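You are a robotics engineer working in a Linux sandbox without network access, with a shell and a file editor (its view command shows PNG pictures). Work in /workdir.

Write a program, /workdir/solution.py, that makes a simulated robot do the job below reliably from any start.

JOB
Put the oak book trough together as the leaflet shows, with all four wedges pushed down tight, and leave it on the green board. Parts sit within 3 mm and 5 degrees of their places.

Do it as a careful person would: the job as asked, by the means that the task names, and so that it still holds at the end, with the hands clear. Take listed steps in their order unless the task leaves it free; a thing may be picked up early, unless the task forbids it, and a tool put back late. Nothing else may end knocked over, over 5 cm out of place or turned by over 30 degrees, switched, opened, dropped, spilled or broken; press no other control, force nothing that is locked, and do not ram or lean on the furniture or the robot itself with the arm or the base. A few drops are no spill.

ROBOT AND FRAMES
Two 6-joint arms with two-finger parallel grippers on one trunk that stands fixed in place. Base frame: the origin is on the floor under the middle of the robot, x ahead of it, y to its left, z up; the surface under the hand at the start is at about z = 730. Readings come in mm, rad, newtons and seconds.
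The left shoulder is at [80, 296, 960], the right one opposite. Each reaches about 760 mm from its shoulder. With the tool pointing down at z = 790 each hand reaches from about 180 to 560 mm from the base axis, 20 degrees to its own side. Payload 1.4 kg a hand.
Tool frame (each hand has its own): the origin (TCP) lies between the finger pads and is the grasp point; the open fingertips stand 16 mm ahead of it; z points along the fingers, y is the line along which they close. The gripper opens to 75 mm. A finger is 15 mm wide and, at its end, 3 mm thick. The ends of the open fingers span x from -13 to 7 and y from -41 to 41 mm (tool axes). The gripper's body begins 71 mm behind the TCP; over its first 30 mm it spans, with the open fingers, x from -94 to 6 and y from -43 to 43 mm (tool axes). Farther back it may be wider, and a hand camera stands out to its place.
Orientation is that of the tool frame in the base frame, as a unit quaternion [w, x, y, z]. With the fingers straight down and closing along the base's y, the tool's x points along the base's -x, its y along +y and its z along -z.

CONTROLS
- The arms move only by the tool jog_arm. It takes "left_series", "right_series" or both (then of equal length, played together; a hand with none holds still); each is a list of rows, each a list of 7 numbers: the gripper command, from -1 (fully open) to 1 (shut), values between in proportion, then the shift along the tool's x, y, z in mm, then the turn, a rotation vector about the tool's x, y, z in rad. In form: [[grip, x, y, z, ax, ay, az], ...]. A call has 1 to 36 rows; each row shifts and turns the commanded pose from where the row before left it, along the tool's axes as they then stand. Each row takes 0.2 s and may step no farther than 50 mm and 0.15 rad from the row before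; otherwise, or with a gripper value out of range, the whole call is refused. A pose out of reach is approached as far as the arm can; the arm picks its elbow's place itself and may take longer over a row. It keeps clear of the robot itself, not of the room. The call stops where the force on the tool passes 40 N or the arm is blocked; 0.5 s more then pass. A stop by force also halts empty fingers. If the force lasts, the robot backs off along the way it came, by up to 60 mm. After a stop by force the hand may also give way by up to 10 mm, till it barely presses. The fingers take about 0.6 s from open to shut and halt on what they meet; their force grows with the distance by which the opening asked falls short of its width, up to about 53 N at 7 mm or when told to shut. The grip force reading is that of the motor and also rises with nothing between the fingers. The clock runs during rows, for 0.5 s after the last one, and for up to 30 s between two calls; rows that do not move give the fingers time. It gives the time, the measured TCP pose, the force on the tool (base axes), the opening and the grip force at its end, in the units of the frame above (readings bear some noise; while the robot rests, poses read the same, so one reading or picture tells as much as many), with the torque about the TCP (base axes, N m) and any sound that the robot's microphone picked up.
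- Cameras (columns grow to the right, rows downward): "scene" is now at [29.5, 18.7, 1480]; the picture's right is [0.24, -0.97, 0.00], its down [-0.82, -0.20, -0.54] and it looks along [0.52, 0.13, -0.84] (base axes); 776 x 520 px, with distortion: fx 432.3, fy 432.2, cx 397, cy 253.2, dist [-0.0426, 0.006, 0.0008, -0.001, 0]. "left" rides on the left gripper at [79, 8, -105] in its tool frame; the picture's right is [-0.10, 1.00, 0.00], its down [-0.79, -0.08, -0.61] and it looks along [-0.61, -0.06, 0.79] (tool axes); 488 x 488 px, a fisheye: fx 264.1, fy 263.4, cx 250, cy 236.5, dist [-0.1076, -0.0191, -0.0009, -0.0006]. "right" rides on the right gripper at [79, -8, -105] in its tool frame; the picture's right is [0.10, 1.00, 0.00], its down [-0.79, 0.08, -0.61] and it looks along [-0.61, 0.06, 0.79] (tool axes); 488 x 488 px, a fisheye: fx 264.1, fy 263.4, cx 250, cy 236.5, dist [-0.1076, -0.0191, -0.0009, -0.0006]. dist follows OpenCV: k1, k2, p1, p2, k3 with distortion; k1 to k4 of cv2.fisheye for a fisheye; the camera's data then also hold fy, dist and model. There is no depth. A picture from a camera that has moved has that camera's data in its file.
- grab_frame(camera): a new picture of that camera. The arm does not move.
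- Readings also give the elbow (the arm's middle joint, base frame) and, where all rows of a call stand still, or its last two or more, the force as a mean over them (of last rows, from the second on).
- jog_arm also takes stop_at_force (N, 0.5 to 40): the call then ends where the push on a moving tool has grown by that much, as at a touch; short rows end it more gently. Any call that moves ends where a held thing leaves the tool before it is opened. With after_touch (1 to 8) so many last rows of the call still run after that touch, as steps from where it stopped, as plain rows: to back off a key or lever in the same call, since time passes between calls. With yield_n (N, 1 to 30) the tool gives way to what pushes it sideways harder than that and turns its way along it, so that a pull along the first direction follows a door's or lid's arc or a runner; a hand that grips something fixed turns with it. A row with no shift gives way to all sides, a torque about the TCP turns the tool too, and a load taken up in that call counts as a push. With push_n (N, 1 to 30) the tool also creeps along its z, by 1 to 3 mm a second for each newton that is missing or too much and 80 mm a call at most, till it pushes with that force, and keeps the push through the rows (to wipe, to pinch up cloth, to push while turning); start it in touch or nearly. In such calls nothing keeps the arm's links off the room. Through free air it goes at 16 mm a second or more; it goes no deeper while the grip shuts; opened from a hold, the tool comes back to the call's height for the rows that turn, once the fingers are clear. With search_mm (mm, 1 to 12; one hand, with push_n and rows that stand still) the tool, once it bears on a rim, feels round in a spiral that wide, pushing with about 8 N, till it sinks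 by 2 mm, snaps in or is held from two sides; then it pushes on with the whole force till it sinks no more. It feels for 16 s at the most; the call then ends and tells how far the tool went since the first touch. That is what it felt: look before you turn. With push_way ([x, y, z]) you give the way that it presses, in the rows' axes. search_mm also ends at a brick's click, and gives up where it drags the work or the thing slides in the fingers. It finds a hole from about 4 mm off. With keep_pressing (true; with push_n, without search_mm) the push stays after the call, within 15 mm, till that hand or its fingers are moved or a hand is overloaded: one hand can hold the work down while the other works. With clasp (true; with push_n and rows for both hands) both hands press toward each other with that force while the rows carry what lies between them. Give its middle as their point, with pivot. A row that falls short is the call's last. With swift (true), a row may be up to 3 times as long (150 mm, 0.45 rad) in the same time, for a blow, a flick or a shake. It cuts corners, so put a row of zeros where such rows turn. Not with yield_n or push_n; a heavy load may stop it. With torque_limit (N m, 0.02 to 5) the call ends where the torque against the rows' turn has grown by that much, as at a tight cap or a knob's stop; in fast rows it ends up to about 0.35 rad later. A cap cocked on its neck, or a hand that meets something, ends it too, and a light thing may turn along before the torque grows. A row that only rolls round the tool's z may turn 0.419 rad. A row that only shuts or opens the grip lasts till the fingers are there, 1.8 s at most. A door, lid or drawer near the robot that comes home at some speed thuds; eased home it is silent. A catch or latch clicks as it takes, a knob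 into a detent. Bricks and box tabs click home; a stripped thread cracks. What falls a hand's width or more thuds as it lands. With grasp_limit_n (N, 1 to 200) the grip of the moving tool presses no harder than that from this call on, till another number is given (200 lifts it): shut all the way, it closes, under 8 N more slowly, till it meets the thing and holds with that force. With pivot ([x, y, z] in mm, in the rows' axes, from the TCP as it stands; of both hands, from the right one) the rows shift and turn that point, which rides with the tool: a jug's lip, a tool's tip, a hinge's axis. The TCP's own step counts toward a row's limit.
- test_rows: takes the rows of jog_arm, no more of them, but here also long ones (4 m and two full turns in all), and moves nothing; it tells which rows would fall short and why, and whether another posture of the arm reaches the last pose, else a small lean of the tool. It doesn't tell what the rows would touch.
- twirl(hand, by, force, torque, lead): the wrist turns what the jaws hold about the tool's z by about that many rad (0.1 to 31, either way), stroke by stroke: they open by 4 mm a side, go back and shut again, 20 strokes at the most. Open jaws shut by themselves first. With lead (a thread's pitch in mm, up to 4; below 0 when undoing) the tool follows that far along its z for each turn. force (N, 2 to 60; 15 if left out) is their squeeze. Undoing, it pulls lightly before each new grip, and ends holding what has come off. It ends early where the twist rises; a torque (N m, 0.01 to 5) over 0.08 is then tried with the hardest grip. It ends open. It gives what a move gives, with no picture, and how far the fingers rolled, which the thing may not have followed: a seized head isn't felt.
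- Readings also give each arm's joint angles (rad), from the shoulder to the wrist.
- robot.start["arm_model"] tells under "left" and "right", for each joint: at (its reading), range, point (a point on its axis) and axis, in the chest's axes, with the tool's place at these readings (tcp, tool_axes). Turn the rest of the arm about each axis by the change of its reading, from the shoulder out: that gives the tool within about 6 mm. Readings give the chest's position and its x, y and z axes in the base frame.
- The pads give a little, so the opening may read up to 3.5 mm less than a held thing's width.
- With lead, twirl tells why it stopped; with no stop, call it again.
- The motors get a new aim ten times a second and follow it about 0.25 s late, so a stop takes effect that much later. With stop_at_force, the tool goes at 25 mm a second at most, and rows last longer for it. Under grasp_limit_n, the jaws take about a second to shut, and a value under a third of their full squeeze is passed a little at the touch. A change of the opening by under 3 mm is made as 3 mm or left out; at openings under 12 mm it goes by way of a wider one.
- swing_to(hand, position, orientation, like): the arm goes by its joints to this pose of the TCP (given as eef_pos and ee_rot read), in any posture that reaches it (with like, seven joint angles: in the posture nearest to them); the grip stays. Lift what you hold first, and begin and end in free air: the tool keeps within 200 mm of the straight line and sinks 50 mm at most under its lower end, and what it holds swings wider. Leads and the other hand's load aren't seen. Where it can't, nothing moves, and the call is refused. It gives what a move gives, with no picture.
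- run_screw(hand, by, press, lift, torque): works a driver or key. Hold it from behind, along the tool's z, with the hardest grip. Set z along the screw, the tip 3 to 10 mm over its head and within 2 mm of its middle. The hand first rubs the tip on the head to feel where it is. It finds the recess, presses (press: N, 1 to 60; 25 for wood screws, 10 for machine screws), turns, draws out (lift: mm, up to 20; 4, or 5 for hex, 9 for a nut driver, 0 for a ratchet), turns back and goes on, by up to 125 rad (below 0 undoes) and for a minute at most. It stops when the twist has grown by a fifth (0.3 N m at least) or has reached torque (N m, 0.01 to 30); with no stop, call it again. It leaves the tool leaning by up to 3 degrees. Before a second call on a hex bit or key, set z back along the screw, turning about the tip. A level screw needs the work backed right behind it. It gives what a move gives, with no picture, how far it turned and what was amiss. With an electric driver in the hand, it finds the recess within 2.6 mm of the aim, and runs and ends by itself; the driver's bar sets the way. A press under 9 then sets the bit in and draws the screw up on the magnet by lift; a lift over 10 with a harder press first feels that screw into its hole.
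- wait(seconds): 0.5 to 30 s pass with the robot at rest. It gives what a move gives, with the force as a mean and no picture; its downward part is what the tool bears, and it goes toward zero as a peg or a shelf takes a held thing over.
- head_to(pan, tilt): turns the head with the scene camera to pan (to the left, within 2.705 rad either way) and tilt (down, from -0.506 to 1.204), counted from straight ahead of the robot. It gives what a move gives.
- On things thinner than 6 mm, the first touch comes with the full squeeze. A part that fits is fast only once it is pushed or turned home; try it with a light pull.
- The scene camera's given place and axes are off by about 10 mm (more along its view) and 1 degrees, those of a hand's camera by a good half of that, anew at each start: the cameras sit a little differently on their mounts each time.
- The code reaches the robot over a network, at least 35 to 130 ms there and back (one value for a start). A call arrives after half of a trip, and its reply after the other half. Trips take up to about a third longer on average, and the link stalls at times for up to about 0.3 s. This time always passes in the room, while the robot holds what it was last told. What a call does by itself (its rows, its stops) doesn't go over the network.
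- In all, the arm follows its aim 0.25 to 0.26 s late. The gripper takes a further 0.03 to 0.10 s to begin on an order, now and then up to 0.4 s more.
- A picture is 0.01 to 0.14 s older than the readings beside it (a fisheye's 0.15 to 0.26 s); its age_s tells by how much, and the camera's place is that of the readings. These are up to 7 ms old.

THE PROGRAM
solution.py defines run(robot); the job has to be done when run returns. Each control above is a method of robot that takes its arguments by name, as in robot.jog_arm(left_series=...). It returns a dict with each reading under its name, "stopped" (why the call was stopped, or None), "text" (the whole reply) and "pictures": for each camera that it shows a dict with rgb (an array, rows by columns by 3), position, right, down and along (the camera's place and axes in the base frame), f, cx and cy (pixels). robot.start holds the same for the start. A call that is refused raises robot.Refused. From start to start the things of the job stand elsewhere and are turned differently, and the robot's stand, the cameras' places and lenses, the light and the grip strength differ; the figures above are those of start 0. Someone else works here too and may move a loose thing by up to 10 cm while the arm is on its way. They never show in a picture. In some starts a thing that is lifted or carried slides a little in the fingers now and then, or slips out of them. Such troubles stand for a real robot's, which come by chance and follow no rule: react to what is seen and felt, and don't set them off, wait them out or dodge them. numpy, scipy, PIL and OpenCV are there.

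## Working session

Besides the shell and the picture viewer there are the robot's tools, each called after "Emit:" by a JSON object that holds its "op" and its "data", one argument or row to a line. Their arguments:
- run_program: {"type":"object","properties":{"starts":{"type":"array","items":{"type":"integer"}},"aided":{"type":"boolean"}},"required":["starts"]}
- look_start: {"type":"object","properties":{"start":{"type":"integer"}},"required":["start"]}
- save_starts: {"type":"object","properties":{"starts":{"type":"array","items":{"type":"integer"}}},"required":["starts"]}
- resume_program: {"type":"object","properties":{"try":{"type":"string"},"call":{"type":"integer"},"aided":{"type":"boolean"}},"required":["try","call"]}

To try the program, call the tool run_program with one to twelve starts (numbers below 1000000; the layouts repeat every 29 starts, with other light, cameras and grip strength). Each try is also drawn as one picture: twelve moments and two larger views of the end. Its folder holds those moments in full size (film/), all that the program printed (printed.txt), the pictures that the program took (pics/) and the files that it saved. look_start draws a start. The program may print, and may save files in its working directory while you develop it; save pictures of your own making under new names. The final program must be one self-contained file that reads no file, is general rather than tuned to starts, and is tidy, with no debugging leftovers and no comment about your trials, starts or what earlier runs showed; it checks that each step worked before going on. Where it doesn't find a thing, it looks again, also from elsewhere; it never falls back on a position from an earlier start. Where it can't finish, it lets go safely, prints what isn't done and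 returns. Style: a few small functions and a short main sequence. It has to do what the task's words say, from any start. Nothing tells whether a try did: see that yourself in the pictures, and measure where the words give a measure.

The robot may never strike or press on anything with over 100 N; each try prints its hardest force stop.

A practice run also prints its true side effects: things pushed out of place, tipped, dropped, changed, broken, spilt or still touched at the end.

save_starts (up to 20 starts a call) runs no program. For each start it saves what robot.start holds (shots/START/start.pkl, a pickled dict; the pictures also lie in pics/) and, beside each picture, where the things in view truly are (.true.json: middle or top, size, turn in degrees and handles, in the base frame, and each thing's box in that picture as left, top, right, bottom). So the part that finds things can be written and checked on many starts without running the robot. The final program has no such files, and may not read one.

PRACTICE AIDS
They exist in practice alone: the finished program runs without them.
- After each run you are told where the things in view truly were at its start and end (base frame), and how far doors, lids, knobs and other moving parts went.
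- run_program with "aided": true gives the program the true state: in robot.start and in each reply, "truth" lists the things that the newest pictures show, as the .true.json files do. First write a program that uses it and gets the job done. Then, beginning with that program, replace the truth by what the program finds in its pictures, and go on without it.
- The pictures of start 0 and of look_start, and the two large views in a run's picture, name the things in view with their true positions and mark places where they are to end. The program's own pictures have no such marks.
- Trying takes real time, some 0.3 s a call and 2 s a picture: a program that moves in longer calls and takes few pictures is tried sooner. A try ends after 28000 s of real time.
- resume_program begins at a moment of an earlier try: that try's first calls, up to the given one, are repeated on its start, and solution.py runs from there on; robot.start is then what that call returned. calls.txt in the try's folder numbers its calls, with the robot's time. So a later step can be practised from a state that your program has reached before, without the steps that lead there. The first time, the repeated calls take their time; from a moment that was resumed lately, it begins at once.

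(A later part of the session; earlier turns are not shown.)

```bash
cd /workdir; ls; wc -l src/*; cat src/a_geom.py src/b_kit.py src/e_hand.py
```

```text
dev
pics
runs
shots
solution.py
src
start0
  133 src/a_geom.py
   71 src/b_kit.py
  214 src/c_see.py
   39 src/d_kin.py
  235 src/e_hand.py
  151 src/f_bench.py
  131 src/f_find.py
  164 src/g_move.py
  208 src/h_grip.py
  176 src/i_join.py
  149 src/j_wedge.py
   78 src/z_main.py
 1749 total
import collections
import functools
import itertools

import cv2
import numpy as np
from scipy.spatial import ConvexHull
from scipy.spatial.distance import cdist
from scipy.spatial.transform import Rotation

# ---------------------------------------------------------------- poses (4 x 4, mm)

X, Y, Z = np.eye(3)
norm = np.linalg.norm


def pose(at=(0, 0, 0), turn=(0, 0, 0)):
    """A pose from a position and a rotation vector (rad) or matrix."""
    T = np.eye(4)
    T[:3, :3] = turn if np.ndim(turn) == 2 else Rotation.from_rotvec(turn).as_matrix()
    T[:3, 3] = at
    return T


def shift(x=0.0, y=0.0, z=0.0):
    return pose((x, y, z))


def spin(axis, degrees):
    return pose(turn=axis * np.radians(degrees))


def inv(T):
    return pose(-T[:3, :3].T @ T[:3, 3], T[:3, :3].T)


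def apply(T, points):
    return np.asarray(points, float) @ T[:3, :3].T + T[:3, 3]


def rotvec(T):
    return Rotation.from_matrix(T[:3, :3]).as_rotvec()


def gap(A, B):
    """Shift and turn (base axes) that take pose A to pose B."""
    return np.r_[B[:3, 3] - A[:3, 3], rotvec(B @ inv(A))]


def moved(T, step):
    """Pose T shifted and turned about its own origin (base axes)."""
    return pose(T[:3, 3] + step[:3], pose(turn=step[3:])[:3, :3] @ T[:3, :3])


def lever(arm):
    """Turns a small motion about one point into the same motion about a point `arm` from it."""
    return np.block([[np.eye(3), np.cross(np.eye(3), arm).T], [np.zeros((3, 3)), np.eye(3)]])


def between(A, B, step):
    """Poses along the straight way from A to B, about `step` mm apart."""
    change = gap(A, B)
    count = int(max(norm(change[:3]), 300 * norm(change[3:])) / step) + 1
    return [moved(A, change * k / count) for k in range(1, count + 1)]


def heading(T):
    return np.degrees(np.arctan2(T[1, 0] - T[0, 1], T[0, 0] + T[1, 1]))


# ---------------------------------------------------------------- shapes


def box(xs, ys, zs):
    return np.array(list(itertools.product(xs, ys, zs)), float)


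def planes(corners):
    return np.unique(ConvexHull(corners).equations.round(6), axis=0)


def span(faces, origin, rays):
    """Where the rays enter and leave a convex body, in ray lengths."""
    slope = rays @ faces[:, :3].T
    slope[np.abs(slope) < 1e-9] = 1e-9
    t = -(faces[:, :3] @ origin + faces[:, 3]) / slope
    return np.where(slope < 0, t, 0).max(1).clip(0), np.where(slope > 0, t, 1e9).min(1)


class Shape:
    """Convex solids less convex holes, with points sampled along their sharp edges."""

    def __init__(self, solids, holes=(), colour="oak", pitch=1.5):
        self.solids, self.holes = [planes(c) for c in solids], [planes(c) for c in holes]
        self.pieces, self.corners, self.colour, self.pitch = solids, np.vstack(solids), colour, pitch
        edges = [self.edges(c, 1) for c in solids] + [self.edges(c, -1) for c in holes]
        self.points, self.along, self.side_a, self.side_b = (np.vstack(e) for e in zip(*edges))

    def contains(self, points, margin=0.0):
        def within(bodies, grow):
            return sum(((points @ f[:, :3].T + f[:, 3] < grow).all(-1) for f in bodies), np.zeros(points.shape[:-1], bool))
        return within(self.solids, margin) & ~within(self.holes, -margin)

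    def distance(self, points):
        return np.min([(points @ f[:, :3].T + f[:, 3]).max(1) for f in self.solids], axis=0)

    def edges(self, corners, sign):
        """Point, direction and both face normals along the outer edges that this piece makes."""
        faces, rows = planes(corners), []
        on = np.abs(corners @ faces[:, :3].T + faces[:, 3]) < 1e-3
        for i, j in itertools.combinations(range(len(corners)), 2):
            shared = faces[on[i] & on[j], :3] * sign
            if len(shared) == 2:
                length = norm(corners[j] - corners[i])
                along, n = (corners[j] - corners[i]) / length, int(length / self.pitch)
                for k in range(n):
                    p = corners[i] + along * length * (k + 0.5) / n
                    rows += [(p, along, shared[0] * s, shared[1] * t) for s, t in ([(1, 1)] if sign > 0 else [(1, -1), (-1, 1)])]
        p, along, a, b = (np.array(c) for c in zip(*rows))
        probes = [self.contains(p + 0.05 * (a * s + b * t)) for s, t in ((-1, -1), (1, -0.9), (-0.9, 1), (1, 1))]
        keep = probes[0] & ~probes[1] & ~probes[2] & ~probes[3]
        return p[keep], along[keep], a[keep], b[keep]

    def first_hit(self, origin, rays):
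        """How far along each ray (in ray lengths) the shape begins."""
        first = np.full(len(rays), np.inf)
        holes = [span(f, origin, rays) for f in self.holes]
        for faces in self.solids:
            near, far = span(faces, origin, rays)
            for enter, leave in holes:
                near = np.where((enter <= near + 1e-4) & (leave > near) & (leave > enter), leave + 1e-4, near)
            first = np.where(near < far, np.minimum(first, near), first)
        return first


# ---------------------------------------------------------------- the kit
# Part axes, as in the finished trough: x to the back, y to the left, z up.

BOARD_Z = 740.0
SHOULDER, TIP = 110.0, 164.0
ENTRY = TIP - SHOULDER
END_HALF = 9.0
SLOT_Y, SLOT_HALF = (126.2, 142.7), 4.2
MORTISE = {"shelf": (-21.0, 39.2), "rail": (45.2, 105.7)}
TENON = {"shelf": (16.0, 9.0), "rail": (9.0, 12.0)}
BODY = {"shelf": (29.0, 9.0), "rail": (9.0, 22.0)}
WEDGE_LENGTH, TIGHT = 64.0, 45.0
POCKETS = (-60, -20, 20, 60)
WEIGHT = {"shelf": 2.0, "rail": 1.5, "end": 1.8, "block": 1.1, "wedge": 0.05}


def bar_shape(kind):
    (w, h), (a, b) = BODY[kind], TENON[kind]
    tenons = np.vstack([box((-a, a), (1.5 - TIP, TIP - 1.5), (-b, b)), box((1.5 - a, a - 1.5), (-TIP, TIP), (1.5 - b, b - 1.5))])
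    slots = [box((-SLOT_HALF, SLOT_HALF), np.multiply(SLOT_Y, s), (-b, b)) for s in (1, -1)]
    return Shape([box((-w, w), (-SHOULDER, SHOULDER), (-h, h)), tenons], slots)


def end_shape():
    faces = (-END_HALF, END_HALF)
    outline = [(x, y, z) for x, z in ((-70, 0), (70, 0), (70, 125), (60, 135), (0, 135), (-70, 70)) for y in faces]
    holes = [np.vstack([box((-40, 40), faces, [0]), box((-40, 25), faces, [11.3])])]
    for kind, (x, z) in MORTISE.items():
        a, b = np.add(TENON[kind], 0.6)
        holes.append(box((x - a, x + a), faces, (z - b, z + b)))
    return Shape([np.array(outline, float)], holes)


SHAPES = {
    "board": Shape([box((-165, 165), (-380, 380), (-1, 0))], colour="green", pitch=4),
    "shelf": bar_shape("shelf"),
    "rail": bar_shape("rail"),
    "end": end_shape(),
    "block": Shape([box((-85, 85), (-22, 22), (0, 30))], colour="pale"),
    "wedge": Shape([np.vstack([box((-x, x), (-y, y), [z]) for x, y, z in
                               ((3, 4.1, 0), (3.8, 4.85, 0.8), (3.8, 8.35, 63.2), (3, 7.6, WEDGE_LENGTH))])], colour="dark", pitch=1),
}


def seat_of(kind):
    """Where a bar or the right end sits, in the axes of the left end."""
    if kind == "end":
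        return shift(y=-2 * (SHOULDER + END_HALF))
    return shift(MORTISE[kind][0], -SHOULDER - END_HALF, MORTISE[kind][1])


def slot_of(kind, side, depth=TIGHT, short=0.0):
    """A wedge whose tip is so far down its slot, in the axes of a bar that is so far short of home.

    At first its head leans away from the end; lower down its tip keeps away from the mortise's rim."""
    middle, lean = (np.interp(depth, (8, 22, TIGHT), values) for values in ((135.5, 136.6, 135.35), (7, 2, 3.2)))
    return shift(0, side * (middle + short / 2), TENON[kind][1]) @ spin(X, -lean * side) @ shift(z=-depth)


def finger_shape(sign):
    levels = [box((back, 7), (0, sign * thick), [z]) for z, back, thick in
              ((15, -6, 1.3), (-5, -22.5, 4.8), (-14, -28, 6.5), (-37, -43, 16), (-51.5, -57, 22), (-64, -57, 22))]
    return Shape([np.vstack(pair) for pair in zip(levels, levels[1:])], colour="grey")


FINGERS = {sign: finger_shape(sign) for sign in (1, -1)}
PALM = Shape([box((-94, 6), (-43, 43), (-101, -65))], pitch=10)
FINGER_POINTS = np.vstack([box(np.linspace(back, 7, int(-back / 12) + 2), (0, thick), [z]) for z, back, thick in
                           ((16, -7, 3), (6, -15, 4), (-5, -24, 5), (-15, -33, 7), (-26, -44, 12), (-38, -58, 17), (-52, -98, 22))])


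# ---------------------------------------------------------------- the hands

FRICTION = np.array([7, 23, 18, 10, 14, 9]) * 1e-3
JITTER = np.array([1.2, 3, 3.5, 1.7, 1.3, 1.5]) * 1e-3
STIFFNESS = np.array([80, 80, 80, 10, 10, 10]) * 1e3
SUBSETS = [np.flatnonzero(s) for s in itertools.product((0, 1), repeat=6)][1:]


class Trouble(Exception):
    """A step did not go as it should; `part` is one that has to be found again."""

    def __init__(self, message, part=None):
        super().__init__(message)
        self.part = part


def read_pose(reply, side):
    w, x, y, z = reply[side + "_ee_rot"]
    return pose(reply[side + "_eef_pos"], Rotation.from_quat([x, y, z, w]).as_matrix())


class Hand(Thing):
    """An arm with its gripper and camera. Its pose is the true one, as far as the pictures have shown it."""

    def __init__(self, robot, side):
        super().__init__(side + " hand", read_pose(robot.start, side))
        self.robot, self.side, self.sign = robot, side, SIDES[side]
        self.attach(None, 6, 2)
        self.other, self.seen_at = None, self.at
        self.camera = Thing(side, camera_pose(robot.start["pictures"][side]))
        self.camera.attach(self, 4.5, 0.5)
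        self.fingers = {s: Thing("finger", self.T, FINGERS[s], self) for s in (1, -1)}
        self.palm = Thing("palm", self.T, PALM, self)
        self.aim, self.grip, self.burden, self.unbent = self.T, -1.0, None, None
        self.load, self.hold, self.width, self.standing, self.firm = None, None, 0.0, False, False
        self.lead = np.array([FRICTION, FRICTION]) * 1.15
        self.bias, self.base, self.offsets = np.zeros(12), np.eye(4), np.zeros(6)
        self.doubt = np.diag(np.r_[[0.04] * 6, [12] * 3, [0.03] * 3]) ** 2
        self.update(robot.start)

    def update(self, reply):
        self.reply, self.opening = reply, reply[self.side + "_opening"]
        self.q = joints_for(self.side, read_pose(reply, self.side))[0]
        self.place(self.pose_at(self.q))
        for s, finger in self.fingers.items():
            finger.place(self.T @ shift(y=s * self.opening / 2))

    def pose_at(self, q):
        return self.base @ links(self.side, q + self.offsets)[-1]

    def joints(self, T):
        q, stretch = joints_for(self.side, inv(self.base) @ T)
        q = q - self.offsets
        return q, min(stretch, joints_for(self.side, links(self.side, q)[-1])[1])

    def jacobian(self, point, q):
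        T = self.pose_at(q)
        return lever(point - T[:3, 3]) @ np.column_stack([gap(T, self.pose_at(q + 1e-4 * e)) / 1e-4 for e in np.eye(6)])

    def expect(self):
        """Before a picture: the farther the hand has gone since the last one, the less of what that showed still holds."""
        far, self.seen_at = min(norm(self.at - self.seen_at) / 100, 1), self.at
        if not self.burden:
            self.offsets = self.offsets + (0.1 + 0.3 * far) * (self.bias[:6] - self.offsets)
        self.place(self.pose_at(self.q))
        self.attach(None, 3 + 3 * far, 1 + far)

    def learn(self, unloaded):
        """Takes in a measured pose: the arm's joint offsets and the lie of its base follow from it."""
        foot = shift(60, 300 * self.sign, 900)
        if unloaded:
            miss = gap(self.base @ links(self.side, self.q + self.bias[:6])[-1], self.T)
            H = np.hstack([self.jacobian(self.at, self.q), lever(self.at - foot[:3, 3])])
            gain = self.doubt @ H.T @ np.linalg.inv(H @ self.doubt @ H.T + np.diag([4.0] * 3 + [0.016] * 3) ** 2)
            self.bias += gain @ miss
            self.doubt -= gain @ H @ self.doubt
            self.base = moved(foot, self.bias[6:]) @ inv(foot)
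        self.offsets = joints_for(self.side, inv(self.base) @ self.T)[0] - self.q

    def rows(self, aims):
        """The rows that take the arm's aim through these joint angles."""
        rows = []
        for q in aims:
            for T in between(self.aim, links(self.side, q)[-1], 42):
                step, self.aim = inv(self.aim) @ T, T
                rows.append([self.grip, *step[:3, 3].tolist(), *rotvec(step).tolist()])
        return rows

    def relax(self):
        """Makes the arm's aim the pose where it stands."""
        self.aim = read_pose(self.reply, self.side)
        self.update(self.robot.swing_to(hand=self.side, position=self.reply[self.side + "_eef_pos"], orientation=self.reply[self.side + "_ee_rot"]))

    def bend(self, q, forces):
        """How far the aim has to lie from joint angles q to put forces (base axes) on points that ride with the tool."""
        T = self.pose_at(q)
        J = self.jacobian(T[:3, 3], q)
        return sum(force @ (lever(apply(T @ inv(self.T), point) - T[:3, 3]) @ J)[:3] for point, force in forces) / STIFFNESS

    def droop(self, q):
        """The bend that bears the load and puts the burden on it. A load that stands on the board is only kept upright."""
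        if not self.load:
            return np.zeros(6)
        forces = [(apply(p.T, p.shape.corners.mean(0)), WEIGHT[p.name] * Z) for p in self.load.family()]
        if self.standing:
            forces.append((self.load.at, -Z - sum(force for _, force in forces)))
        if self.burden:
            forces.append((apply(self.T, self.burden[0]), self.burden[1]))
        return self.bend(q, forces)

    def sag(self, q):
        return (self.lead[0] - self.lead[1]) * 0.35 + self.droop(q)

    def aims(self, path):
        """Aims that take the arm through these joint angles, each joint led by its friction, and let it rest at the last."""
        steps = np.diff([self.q] + list(path), axis=0)
        aims = [q + self.sag(q) + 0.8 * FRICTION * np.tanh(step / 0.002) for q, step in zip(path, steps)]
        return aims + [aims[-1], path[-1] + self.sag(path[-1])]

    def follow(self, path):
        play({self: self.aims(path)})

    def glide(self, T, step=12):
        glide({self: T}, step)

    def nudge(self, T, point, weights):
        """One short pulse toward a nearby pose, on the joints that do it most surely. Gives whether it moved any."""
        J = weights @ self.jacobian(point, self.q)
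        miss = weights @ lever(point - self.at) @ gap(self.T, T)
        doubt = 0.1 * np.sum(J ** 2, axis=0)
        options = [(miss @ miss, np.zeros(6))]
        for some in SUBSETS:
            step, part = np.zeros(6), J[:, some]
            step[some] = np.linalg.solve(part.T @ part + np.diag(doubt[some]), part.T @ miss)
            options.append((np.sum((J @ step - miss) ** 2) + doubt @ step ** 2 + np.sum((part * JITTER[some]) ** 2), step))
        step = min(options, key=lambda o: o[0])[1] * 1.1
        if not step.any():
            return False
        way, before = np.sign(step), self.q
        used = ((way < 0).astype(int), np.arange(6))
        pulse = self.droop(before) + way * self.lead[used] + step + step.clip(-0.008, 0.008)
        play({self: [before + np.where(way == 0, self.sag(before), pulse), before + step + self.sag(before)]})
        made = (self.q - before) * way
        short = 0.7 * (np.abs(step) - made)
        self.lead[used] += np.abs(way) * np.where(made < 0.001, np.maximum(short, 0.002), short).clip(-0.008, 0.008)
        self.lead = self.lead.clip(0.3 * FRICTION, 2.5 * FRICTION)
        return True

    def settle(self, T, within=1.0, point=None, axis=None, turn=50, tries=8):
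        """Nudges till the point that rides with the tool is within so many mm of where pose T has it.

        A miss along the given axis counts little; a turn of one radian counts as `turn` mm."""
        tip = apply(inv(self.T), self.at if point is None else point)
        weights = np.diag([1.0] * 3 + [turn] * 3)
        if axis is not None:
            weights[:3, :3] -= 0.6 * np.outer(axis, axis)
        for _ in range(tries):
            point = apply(self.T, tip)
            if norm(weights @ lever(point - self.at) @ gap(self.T, T)) < within or not self.nudge(T, point, weights):
                break

    def set_opening(self, mm):
        self.grip = float(np.clip(1 - mm / 37.5, -1, 1))
        send({self: [[self.grip, 0, 0, 0, 0, 0, 0]] * 3})

    def balls(self, T, opening):
        """Centres and radii of balls that stand for the gripper, camera, wrist and forearm at a tool pose."""
        elbow, forearm, wrist, _ = (self.base @ P for P in links(self.side, joints_for(self.side, inv(self.base) @ T)[0]))
        camera = apply(inv(self.T), self.camera.at)
        fingers = FINGER_POINTS + [0, opening / 2, 0]
        half = max(43, opening / 2 + 22) - 12
        palm = box(np.linspace(-85, -5, 5), np.linspace(-half, half, 5), (-76, -90))
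        groups = [(apply(T, np.vstack([fingers, fingers * [1, -1, 1]])), 0), (apply(T, palm), 13),
                  (apply(T, box([-44], [0], (-115, -140))), 32), (apply(T, [camera - (0, 0, 6)]), 19),
                  (apply(T, np.linspace(camera, (-15, 0, -125), 6)), 6), ([wrist[:3, 3]], 44),
                  (np.linspace(forearm[:3, 3], elbow[:3, 3], 6), 42)]
        return np.vstack([g for g, _ in groups]), np.concatenate([np.full(len(g), r) for g, r in groups])


def send(series):
    """Sends each hand its rows. Both hands are read afterwards, since one may have pushed the other."""
    hand = next(iter(series))
    reply = hand.robot.jog_arm(**{h.side + "_series": rows for h, rows in series.items()})
    hand.update(reply)
    hand.other.update(reply)
    return reply


def play(aims):
    """Takes the aims of one hand or both through joint angles, one every 0.2 s."""
    series = {hand: hand.rows(path) for hand, path in aims.items()}
    count = max(map(len, series.values()))
    for k in range(0, count, 36):
        reply = send({hand: (rows + [[hand.grip, 0, 0, 0, 0, 0, 0]] * (count - len(rows)))[k:k + 36] for hand, rows in series.items()})
        if reply["stopped"] or "out of reach" in reply["text"]:
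            for hand in aims:
                hand.relax()
            raise Trouble(f"the arm was stopped: {reply['stopped'] or 'out of reach'}")


def glide(goals, step):
    """Takes one hand or both straight to their goals, so many mm a row."""
    play({hand: hand.aims([hand.joints(P)[0] for P in between(hand.T, T, step)]) for hand, T in goals.items()})


def brace(hands, point, force):
    """From their next move on, the first hand puts a force (base axes) on a point and the second holds against it."""
    for hand, sign in zip(hands, (1, -1)):
        hand.unbent = hand.unbent if hand.burden else hand.offsets
        hand.burden = apply(inv(hand.T), point), sign * force


def let_up(hands):
    """The hands that are braced stop pressing together, and stay where they are."""
    goals = {hand: hand.T for hand in hands if hand.burden}
    for hand in goals:
        hand.burden, hand.offsets = None, hand.unbent
    if goals:
        glide(goals, 12)


def push(hands, point, force, sway=0.0):
    """The first hand bears on a point with a force for a moment, by bending its soft joints, and the second holds against it.

    With sway, a side force circles round the force's line and grows to so many newtons."""
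    def aim(hand, force):
        bend = hand.bend(hand.q, [(point, force)])
        return hand.q + hand.sag(hand.q) + bend + FRICTION * np.tanh(bend / FRICTION)
    way = force / norm(force)
    side = np.cross(way, X) / norm(np.cross(way, X))
    circles = [force + sway * (k + 6) / 23 * apply(spin(way, 60 * k), side) for k in range(18 * bool(sway))]
    for forces in ([force * k / 4 for k in range(1, 5)] + circles + [force] * 2, [force * 0.6, force * 0.3, 0 * force, 0 * force]):
        play({hand: [aim(hand, sign * f) for f in forces] for hand, sign in zip(hands, (1, -1))})
```

```bash
cd /workdir; cat src/i_join.py src/j_wedge.py src/z_main.py
```

```text
# ---------------------------------------------------------------- tenons into mortises

# How far off a nose may be before it is led in (mm, degrees).
TENON_AIM, WEDGE_AIM = (0.9, 3.5, 0.9, 2, 1.3, 2), (0.6, 1.2, 3, 3, 2.5, 2.5)
# Where a nose is aimed in one attempt after the other: across the board's length and square to that (mm).
ASIDES = (0, 0), (0, 0), (1.4, 0), (-1.4, 0), (0, 1.6), (0, -1.6)


def feed(bench, hands, target, nose, aside, slide=None):
    """Tries to lead the nose of the first hand's load into its hole while the second holds against it; gives whether it is in.

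    `target(depth)` is the load's pose that many mm in. A miss along `slide` has to be taken out by force."""
    hand, part = hands[0], hands[0].load
    axis, within, eyes = (-Z, WEDGE_AIM, hands) if part in bench.wedges else (Y, TENON_AIM, (*hands, bench.head))
    off, strain = pose(aside[0] * X + aside[1] * np.cross(X, axis)), 0

    def aim(depth, tries):
        hand.settle(carry_to(hand, target(depth) @ off), 0.8 * within[0], apply(part.T, nose), part.T[:3, :3] @ axis, 50 if part.name == "end" else 22, tries)

    def miss_at(depth, off):
        bench.look(*eyes)
        check_hold(hand)
        miss = misfit(part, target(depth) @ off, nose)
        if norm(miss[:3]) > 45:
            raise Trouble(f"the hole for the {part.name} is not where it was")
        return miss
    for k in range(6):
        miss = miss_at(-3, off)
        if (np.abs(miss) < within).all():
            break
        if norm(miss[:3]) > 12:
            hand.glide(carry_to(hand, target(-8)), 4)
        elif slide is not None and k:
            strain -= 0.25 * np.clip(miss[:3] @ slide, -3, 3)
            brace(hands, apply(part.T, nose), strain * part.T[:3, :3] @ slide)
            glide({h: h.T for h in hands}, 12)
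        aim(-3, 6)
    lead = hand.lead.copy()
    aim(-0.5, 2)
    aim(3.5, 1)
    hand.lead = lead
    for newtons in (2, 3.5):
        push(hands, apply(part.T, nose), newtons * part.T[:3, :3] @ axis, 2.2 if part in bench.wedges else 1.5)
        miss = miss_at(0, np.eye(4))[:3]
        depth, beside = miss @ axis, norm(np.cross(miss, axis))
        if not 0.5 < depth < 3.5 or beside > 2:
            break
    let_up(hands)
    if depth > 3.5 and beside < 9:
        return True
    aim(-6, 3)
    return False


def tipped(T, degrees):
    """An end at pose T, tipped about the outer edge of its feet."""
    return T @ shift(y=END_HALF) @ spin(X, degrees) @ shift(y=-END_HALF)


def bring_together(bench, part):
    """With the part in the right hand and the left end in the left, takes both to where they can be joined and wedged."""
    (left, right), end = bench.hands, bench.ends[0]
    work = [p for p in bench.parts if p in end.family()]

    def held(T):
        return tipped(T, -3.5) if part.name == "end" else resting(bench, end, T)

    def approach(T):
        way = [(0, 0), (0, 18 + ENTRY), (0, 40 + ENTRY)] + [(50, 40 + ENTRY), (100, 40 + ENTRY)] * (part.name == "rail")
        return [carry_to(right, held(T) @ seat_of(part.name) @ shift(-x, -y)) for x, y in way]

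    def ratings(T):
        yield 1 if on_board(bench, apply(T @ seat_of(part.name), part.shape.corners)) else -1
        if part.name == "end":
            for hand, kind in itertools.product(bench.hands, MORTISE):
                yield from ease(bench, hand, wedge_poses(T @ seat_of(kind), kind, hand.sign)[hand is left:], 22, work + [part])
        else:
            yield from (max(r, 0.6) for r in ease(bench, left, wedge_poses(T @ spin(X, 6) @ seat_of(part.name), part.name, 1), 22, work + [part]))
        yield from ease(bench, right, approach(T), skip=work)
        yield from ease(bench, left, [carry_to(left, held(T))], skip=[part])
    site, rating = choose(spots(bench, end, (0, -10, 10, -20)), ratings)
    if rating < 0:
        raise Trouble(f"there is no room to put the {part.name} on")
    make_way(bench, right, carry_to(left, held(site)))
    stand(bench, left, held(site))
    travel(bench, right, approach(flat(end.T))[1])


def start_bar(bench, bar):
    """Starts the shelf's or the rail's tenon in the left end."""
    def target(depth):
        return bench.ends[0].T @ seat_of(bar.name) @ shift(y=depth - ENTRY)
    if not any(feed(bench, bench.hands[::-1], target, (0, TIP, 0), aside) for aside in ASIDES):
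        bench.right.glide(carry_to(bench.right, target(-25)), 5)
        raise Trouble(f"the {bar.name} does not enter")


def level(bench):
    """The left hand tips the left end till the bars' free tips stand a little higher than in the finished trough."""
    left, end = bench.left, bench.ends[0]
    for _ in range(5):
        bench.look(*bench.hands, bench.head)
        low = min(apply(bar.T, (0, -TIP, 0))[2] - BOARD_Z - MORTISE[bar.name][1] for bar in bench.bars)
        if 3 < low < 16:
            return
        tilt = np.degrees(end.T[2, 1] + (low - 9) / 283)
        left.settle(carry_to(left, tipped(flat(end.T), tilt)), 2.5, end.at, turn=283, tries=4)


def start_end(bench, end):
    """Starts the right end on both tenons: held aslant, it takes up the one that hangs lower first."""
    host, asides = bench.ends[0], {bar: iter(ASIDES) for bar in bench.bars}

    def slanted(depth):
        lead = -10 if len(out) == 2 else np.clip(8 - depth, 0, 13)
        mouth = pose(apply(bar.T, (0, depth - TIP, 0)), host.T[:3, :3])
        return mouth @ pose(turn=np.cross(way, Y) * lead / (way @ way)) @ shift(-x, -END_HALF, -z)
    level(bench)
    for _ in range(10):
        out = [bar for bar in bench.bars if sunk(bar, end, -1) < 3]
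        if not out:
            return
        bar = min(out, key=lambda b: misfit(b, host.T @ seat_of(b.name), (0, -TIP, 0))[2])
        (x, z), way = MORTISE[bar.name], seat_of(bench.bars[bar is bench.shelf].name)[:3, 3] - seat_of(bar.name)[:3, 3]
        feed(bench, bench.hands[::-1], slanted, (x, END_HALF, z), next(asides[bar], (0, 0)), None if len(out) == 2 else way / norm(way))
    bench.right.glide(carry_to(bench.right, end.T @ shift(y=-35)), 5)
    raise Trouble("the right end does not take up both tenons")


def shortfall(bench, part):
    """How far a bar or the right end is from its shoulders."""
    if part in bench.bars:
        return ENTRY - sunk(part, bench.ends[0], 1)
    return ENTRY - min(sunk(bar, part, -1) for bar in bench.bars)


def press_home(bench, part):
    """Both hands slide the part up to its shoulders, pressing against each other as hard as it takes."""
    (left, right), end = bench.hands, bench.ends[0]
    site, tilt = flat(end.T), np.degrees(end.T[2, 1])
    x, z = MORTISE.get(part.name, (12, 72))
    newtons, short, right.standing = 1.5, shortfall(bench, part), False
    for _ in range(14):
        wanted = max(short - 12, -3)
        T = tipped(site, tilt * max(wanted, 0) / ENTRY) if part.name == "end" else resting(bench, end, site)
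        brace((right, left), apply(end.T, (x, -END_HALF, z)), newtons * T[:3, 1])
        glide({left: carry_to(left, T), right: carry_to(right, T @ seat_of(part.name) @ shift(y=-wanted))}, 4)
        bench.look(left, right)
        check_hold(right)
        before, short = short, shortfall(bench, part)
        if short < 0.8 or (short < 3 and before - short < 0.4 and newtons > 4.5):
            break
        newtons = np.clip(newtons + np.clip((short - wanted) / 4, -1, 2), 1, 12)
    right.standing = part.name == "end"
    let_up(bench.hands)
    bench.look(left, right)


def join(bench, part):
    """Puts the shelf, the rail or the right end onto what the left hand holds by the left end."""
    (left, right), end = bench.hands, bench.ends[0]
    fetch(bench, right, part)
    if part not in bench.joints and right.standing:
        lift(bench, right, 8 if part.name == "end" else 25)
    fetch(bench, left, end)
    if part not in bench.joints:
        bring_together(bench, part)
        (start_bar if part in bench.bars else start_end)(bench, part)
        bench.joints[part] = bench.seats(part)[0]
    press_home(bench, part)
    release(bench, right)
    if part.name == "end":
        bench.tight.clear()
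        release(bench, left)


# ---------------------------------------------------------------- wedges

LOW_GRASP = shift(0, -7, 42.5) @ tool(-90, -45)
HEAD_GRASP = {side: shift(0, 11 * side, 66) @ tool(-90 * side, 45) for side in (1, -1)}


def wedge_poses(T, kind, side):
    """The tool poses that it takes to wedge a bar that lies at pose T."""
    tight = T @ slot_of(kind, side) @ HEAD_GRASP[side]
    return [T @ slot_of(kind, side, -30) @ shift(y=25 * side) @ HEAD_GRASP[side], tight, tight @ shift(z=-65)]


def move_block(bench, T):
    fetch(bench, bench.right, bench.block)
    put_down(bench, bench.right, T)


def draw_wedge(bench):
    """The right hand draws the nearest wedge from the block; it first turns the block its way where it has to."""
    right, block = bench.right, bench.block
    wedges = sorted((w for w in bench.wedges if bench.host(w) is block), key=lambda w: w.at[0])
    holds = [LOW_GRASP if side > 0 else HEAD_GRASP[side] for side in (1, -1) for bar in bench.bars if not bench.wedge_in(bar, side)]

    def ratings(T):
        for wedge, grasp in zip(wedges, holds):
            P = T @ inv(block.T) @ wedge.T @ grasp
            yield from ease(bench, right, [P, P @ shift(z=-65), shift(z=40) @ P], 22, block.family())
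    if min(ratings(block.T)) < 0.5:
        fetch(bench, right, block)
        if bench.block_home is None:
            bench.block_home = flat(block.T)
        place, _ = choose(spots(bench, block, (-8, -16, -24, -35, 0)),
                          lambda T: itertools.chain(ratings(T), ease(bench, right, [carry_to(right, T) @ shift(z=-back) for back in (0, 33)], 68)))
        move_block(bench, place)
    take(bench, right, wedges[0], holds[0])
    del bench.joints[wedges[0]]
    lift(bench, right, 40)


def lay_by(bench, bar):
    """The left hand lays the work down where it can get at the bar's left slot."""
    left, end = bench.left, bench.ends[0]

    def ratings(T):
        return ease(bench, left, wedge_poses(T @ inv(end.T) @ bar.T, bar.name, 1), 22, end.lineage()[-1].family())
    if left.load is end or min(ratings(end.T)) < 0.2:
        fetch(bench, left, end)
        place, _ = choose(spots(bench, end, (0, 10, 20)), lambda T: itertools.chain(
            (1.5 * r for r in ratings(resting(bench, end, T))), ease(bench, left, [carry_to(left, resting(bench, end, T))])))
        put_down(bench, left, place)


def hand_over(bench, giver, taker):
    """The taker gets the wedge by its head, from whichever side the giver leaves free."""
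    wedge, grasp = giver.load, HEAD_GRASP[taker.sign]
    holds = [spin(Z, turn) @ inv(wedge.T) @ giver.T for turn in (0, 180)]
    places = [(bench.board.T @ shift(x, y, z) @ spin(Z, yaw), hold) for yaw in (0, 20, -20, 50, -50, 90, -90) for z in (70, 110, 160)
              for hold in holds if hold[:3, 2] @ grasp[:3, 2] < 0.4
              for x in (-40, 0, -80, 40, -130) for y in (-100, -60, -140, -20, -180, 20, 60, -220)]

    def ratings(option):
        T, hold = option
        yield from ease(bench, giver, [T @ hold, T @ hold @ shift(z=-45)])
        yield from ease(bench, taker, [T @ grasp, T @ grasp @ shift(z=-65)], 22, [wedge])
    (place, hold), _ = choose(places, ratings)
    wedge.place(giver.T @ inv(hold))
    make_way(bench, taker, place @ hold)
    travel(bench, giver, place @ hold)
    bench.look(giver)
    check_hold(giver)
    take(bench, taker, wedge, grasp)
    taker.standing = False
    release(bench, giver)


def supply_wedge(bench, hand, bar):
    """Gets a wedge into the hand, held by its head: one that is already loose, else one from the block."""
    giver = hand.other
    if hand.load in bench.wedges and off_by(hand, hand.load.T @ HEAD_GRASP[hand.sign]) > 15:
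        set_aside(bench, hand)
    loose = [w for w in bench.wedges if w not in bench.joints]
    if not loose:
        draw_wedge(bench)
    elif not any(h.load in loose for h in bench.hands):
        fetch(bench, giver, loose[0])
        lift(bench, giver, 40)
    if hand.load not in bench.wedges:
        if hand is bench.left:
            lay_by(bench, bar)
        hand_over(bench, giver, hand)


def in_slot(bench, bar, side, depth):
    """The pose of a wedge that is so far down the bar's slot on that side."""
    return bar.T @ slot_of(bar.name, side, depth, ENTRY - sunk(bar, bench.ends[side < 0], side))


def start_wedge(bench, hand, bar):
    """Starts the wedge that the hand holds into the bar's slot on its side."""
    side, target = hand.sign, functools.partial(in_slot, bench, bar, hand.sign)
    make_way(bench, hand.other, carry_to(hand, target(-20)))
    travel(bench, hand, carry_to(hand, target(-30) @ shift(y=25 * side)))
    hand.firm = False
    bench.look(hand)
    check_hold(hand)
    hand.firm = True  # against the dark slot the wedge shows badly, so this last free view of it has to do
    hand.glide(carry_to(hand, target(-10) @ shift(y=4 * side)), 6)
    if not any(feed(bench, [hand], target, (0, 0, 0), np.multiply(aside, (0.8, side))) for aside in ASIDES):
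        hand.glide(carry_to(hand, target(-25)), 5)
        raise Trouble("the wedge does not enter")
    bench.joints[hand.load] = bar, slot_of(bar.name, side)


def drive(bench, hand, bar):
    """Leads the held wedge down the outer side of its slot, then pushes it tight, a little toward the trough so as not to tip that."""
    wedge, side, hand.firm = hand.load, hand.sign, True
    for k, newtons in enumerate((9, 14, 18, 14, 18)):
        axes = flat(bar.T)[:3, :3]
        if bench.height(wedge) > 8:
            if k:
                hand.glide(shift(z=4) @ hand.T)
            brace([hand], wedge.at, axes @ (0, 0.8 * side, -1.5))
            depths = np.arange(TIGHT, TIGHT - bench.height(wedge), -3)[::-1]
            hand.follow([hand.joints(carry_to(hand, in_slot(bench, bar, side, depth)))[0] for depth in depths])
            let_up([hand])
        push([hand], apply(wedge.T, (0, 0, 58)), newtons * axes @ (0, -0.14 * side, -1))
        bench.look(hand)
        check_hold(hand)
        if k and bench.height(wedge) < 1:
            break
    if bench.height(wedge) > 3:
        raise Trouble("the wedge does not go down")


def fasten(bench, hand, bar):
    """Wedges the bar tight on the hand's side."""
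    wedge = bench.wedge_in(bar, hand.sign)
    if wedge:
        if hand.load:
            set_aside(bench, hand)
        take(bench, hand, wedge, HEAD_GRASP[hand.sign])
    else:
        supply_wedge(bench, hand, bar)
        start_wedge(bench, hand, bar)
    drive(bench, hand, bar)
    bench.tight.append(hand.load)
    release(bench, hand)


# ---------------------------------------------------------------- the job


def open_steps(bench):
    """What is still to do, in the leaflet's order: words, function and arguments."""
    (left, right), (shelf, rail), right_end = bench.hands, bench.bars, bench.ends[1]
    order = [(shelf, None), (shelf, left), (rail, None), (rail, left), (right_end, None), (shelf, right), (rail, right)]
    if right_end in bench.joints:  # the left wedges work loose while the bars hang on them, so they get a second push
        order.sort(key=lambda step: step[1] is left)
    for part, hand in order:
        wedged = bench.wedge_in(part, 1) if part in bench.bars else any(bench.wedge_in(bar, -1) for bar in bench.bars)
        if hand and bench.wedge_in(part, hand.sign) not in bench.tight:
            yield f"wedging the {part.name} on the {hand.side}", fasten, hand, part
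        elif not hand and (part not in bench.joints or (shortfall(bench, part) > 4 and not wedged)):
            yield f"putting the {part.name} on", join, part
    home = bench.block_home
    if home is not None and (norm(bench.block.at - home[:3, 3]) > 25 or abs(heading(inv(home) @ bench.block.T)) > 18):
        yield "putting the wedge block back", move_block, home


def get_clear(bench, hand, keep):
    """Takes a hand away from the work. It keeps what it holds only if told to, and only in free air."""
    let_up(bench.hands)
    if hand.load and hand.opening < hand.width - 4.5:
        hand.load = None
        bench.relink()
    if hand.load in bench.joints:
        release(bench, hand)
    elif hand.load and (hand.standing or not keep):
        set_aside(bench, hand)
    elif not hand.load and clearance(bench, hand, hand.T) < 25:
        hand.set_opening(hand.opening + 14)
        hand.glide(hand.T @ shift(z=-40))
    park(bench, hand)


def recover(bench, lost, afresh):
    """Clears the view and finds again what is not where it was thought to be."""
    for hand in sorted(bench.hands, key=lambda h: bool(h.load)):
        get_clear(bench, hand, not afresh and hand.load not in lost)
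    find_again(bench, lost)


def assemble(bench):
    """Does the open steps one after the other, and takes stock after any trouble."""
    tries, lost, troubled = collections.Counter(), [], False
    while steps := list(open_steps(bench)):
        words, step, *arguments = steps[0]
        tries[words] += 1
        if tries[words] > 6:
            raise Trouble(f"{words} fails again and again")
        try:
            if troubled:
                recover(bench, lost, tries[words] > 3)
                lost, troubled = [], False
                tries[words] -= 1
            else:
                step(bench, *arguments)
        except Trouble as trouble:
            print(f"While {words}: {trouble}")
            lost, troubled = lost + [trouble.part] * bool(trouble.part), True


def run(robot):
    bench = Bench(robot)
    try:
        survey(bench)
        assemble(bench)
    except (Trouble, robot.Refused) as trouble:
        print("Stopped:", trouble)
    for hand in (bench.right, bench.left):
        try:
            get_clear(bench, hand, keep=False)
        except (Trouble, robot.Refused):
            hand.set_opening(75)
    print("Not done: " + "; ".join(words) if (words := [s[0] for s in open_steps(bench)]) else "The trough is together and wedged.")
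```

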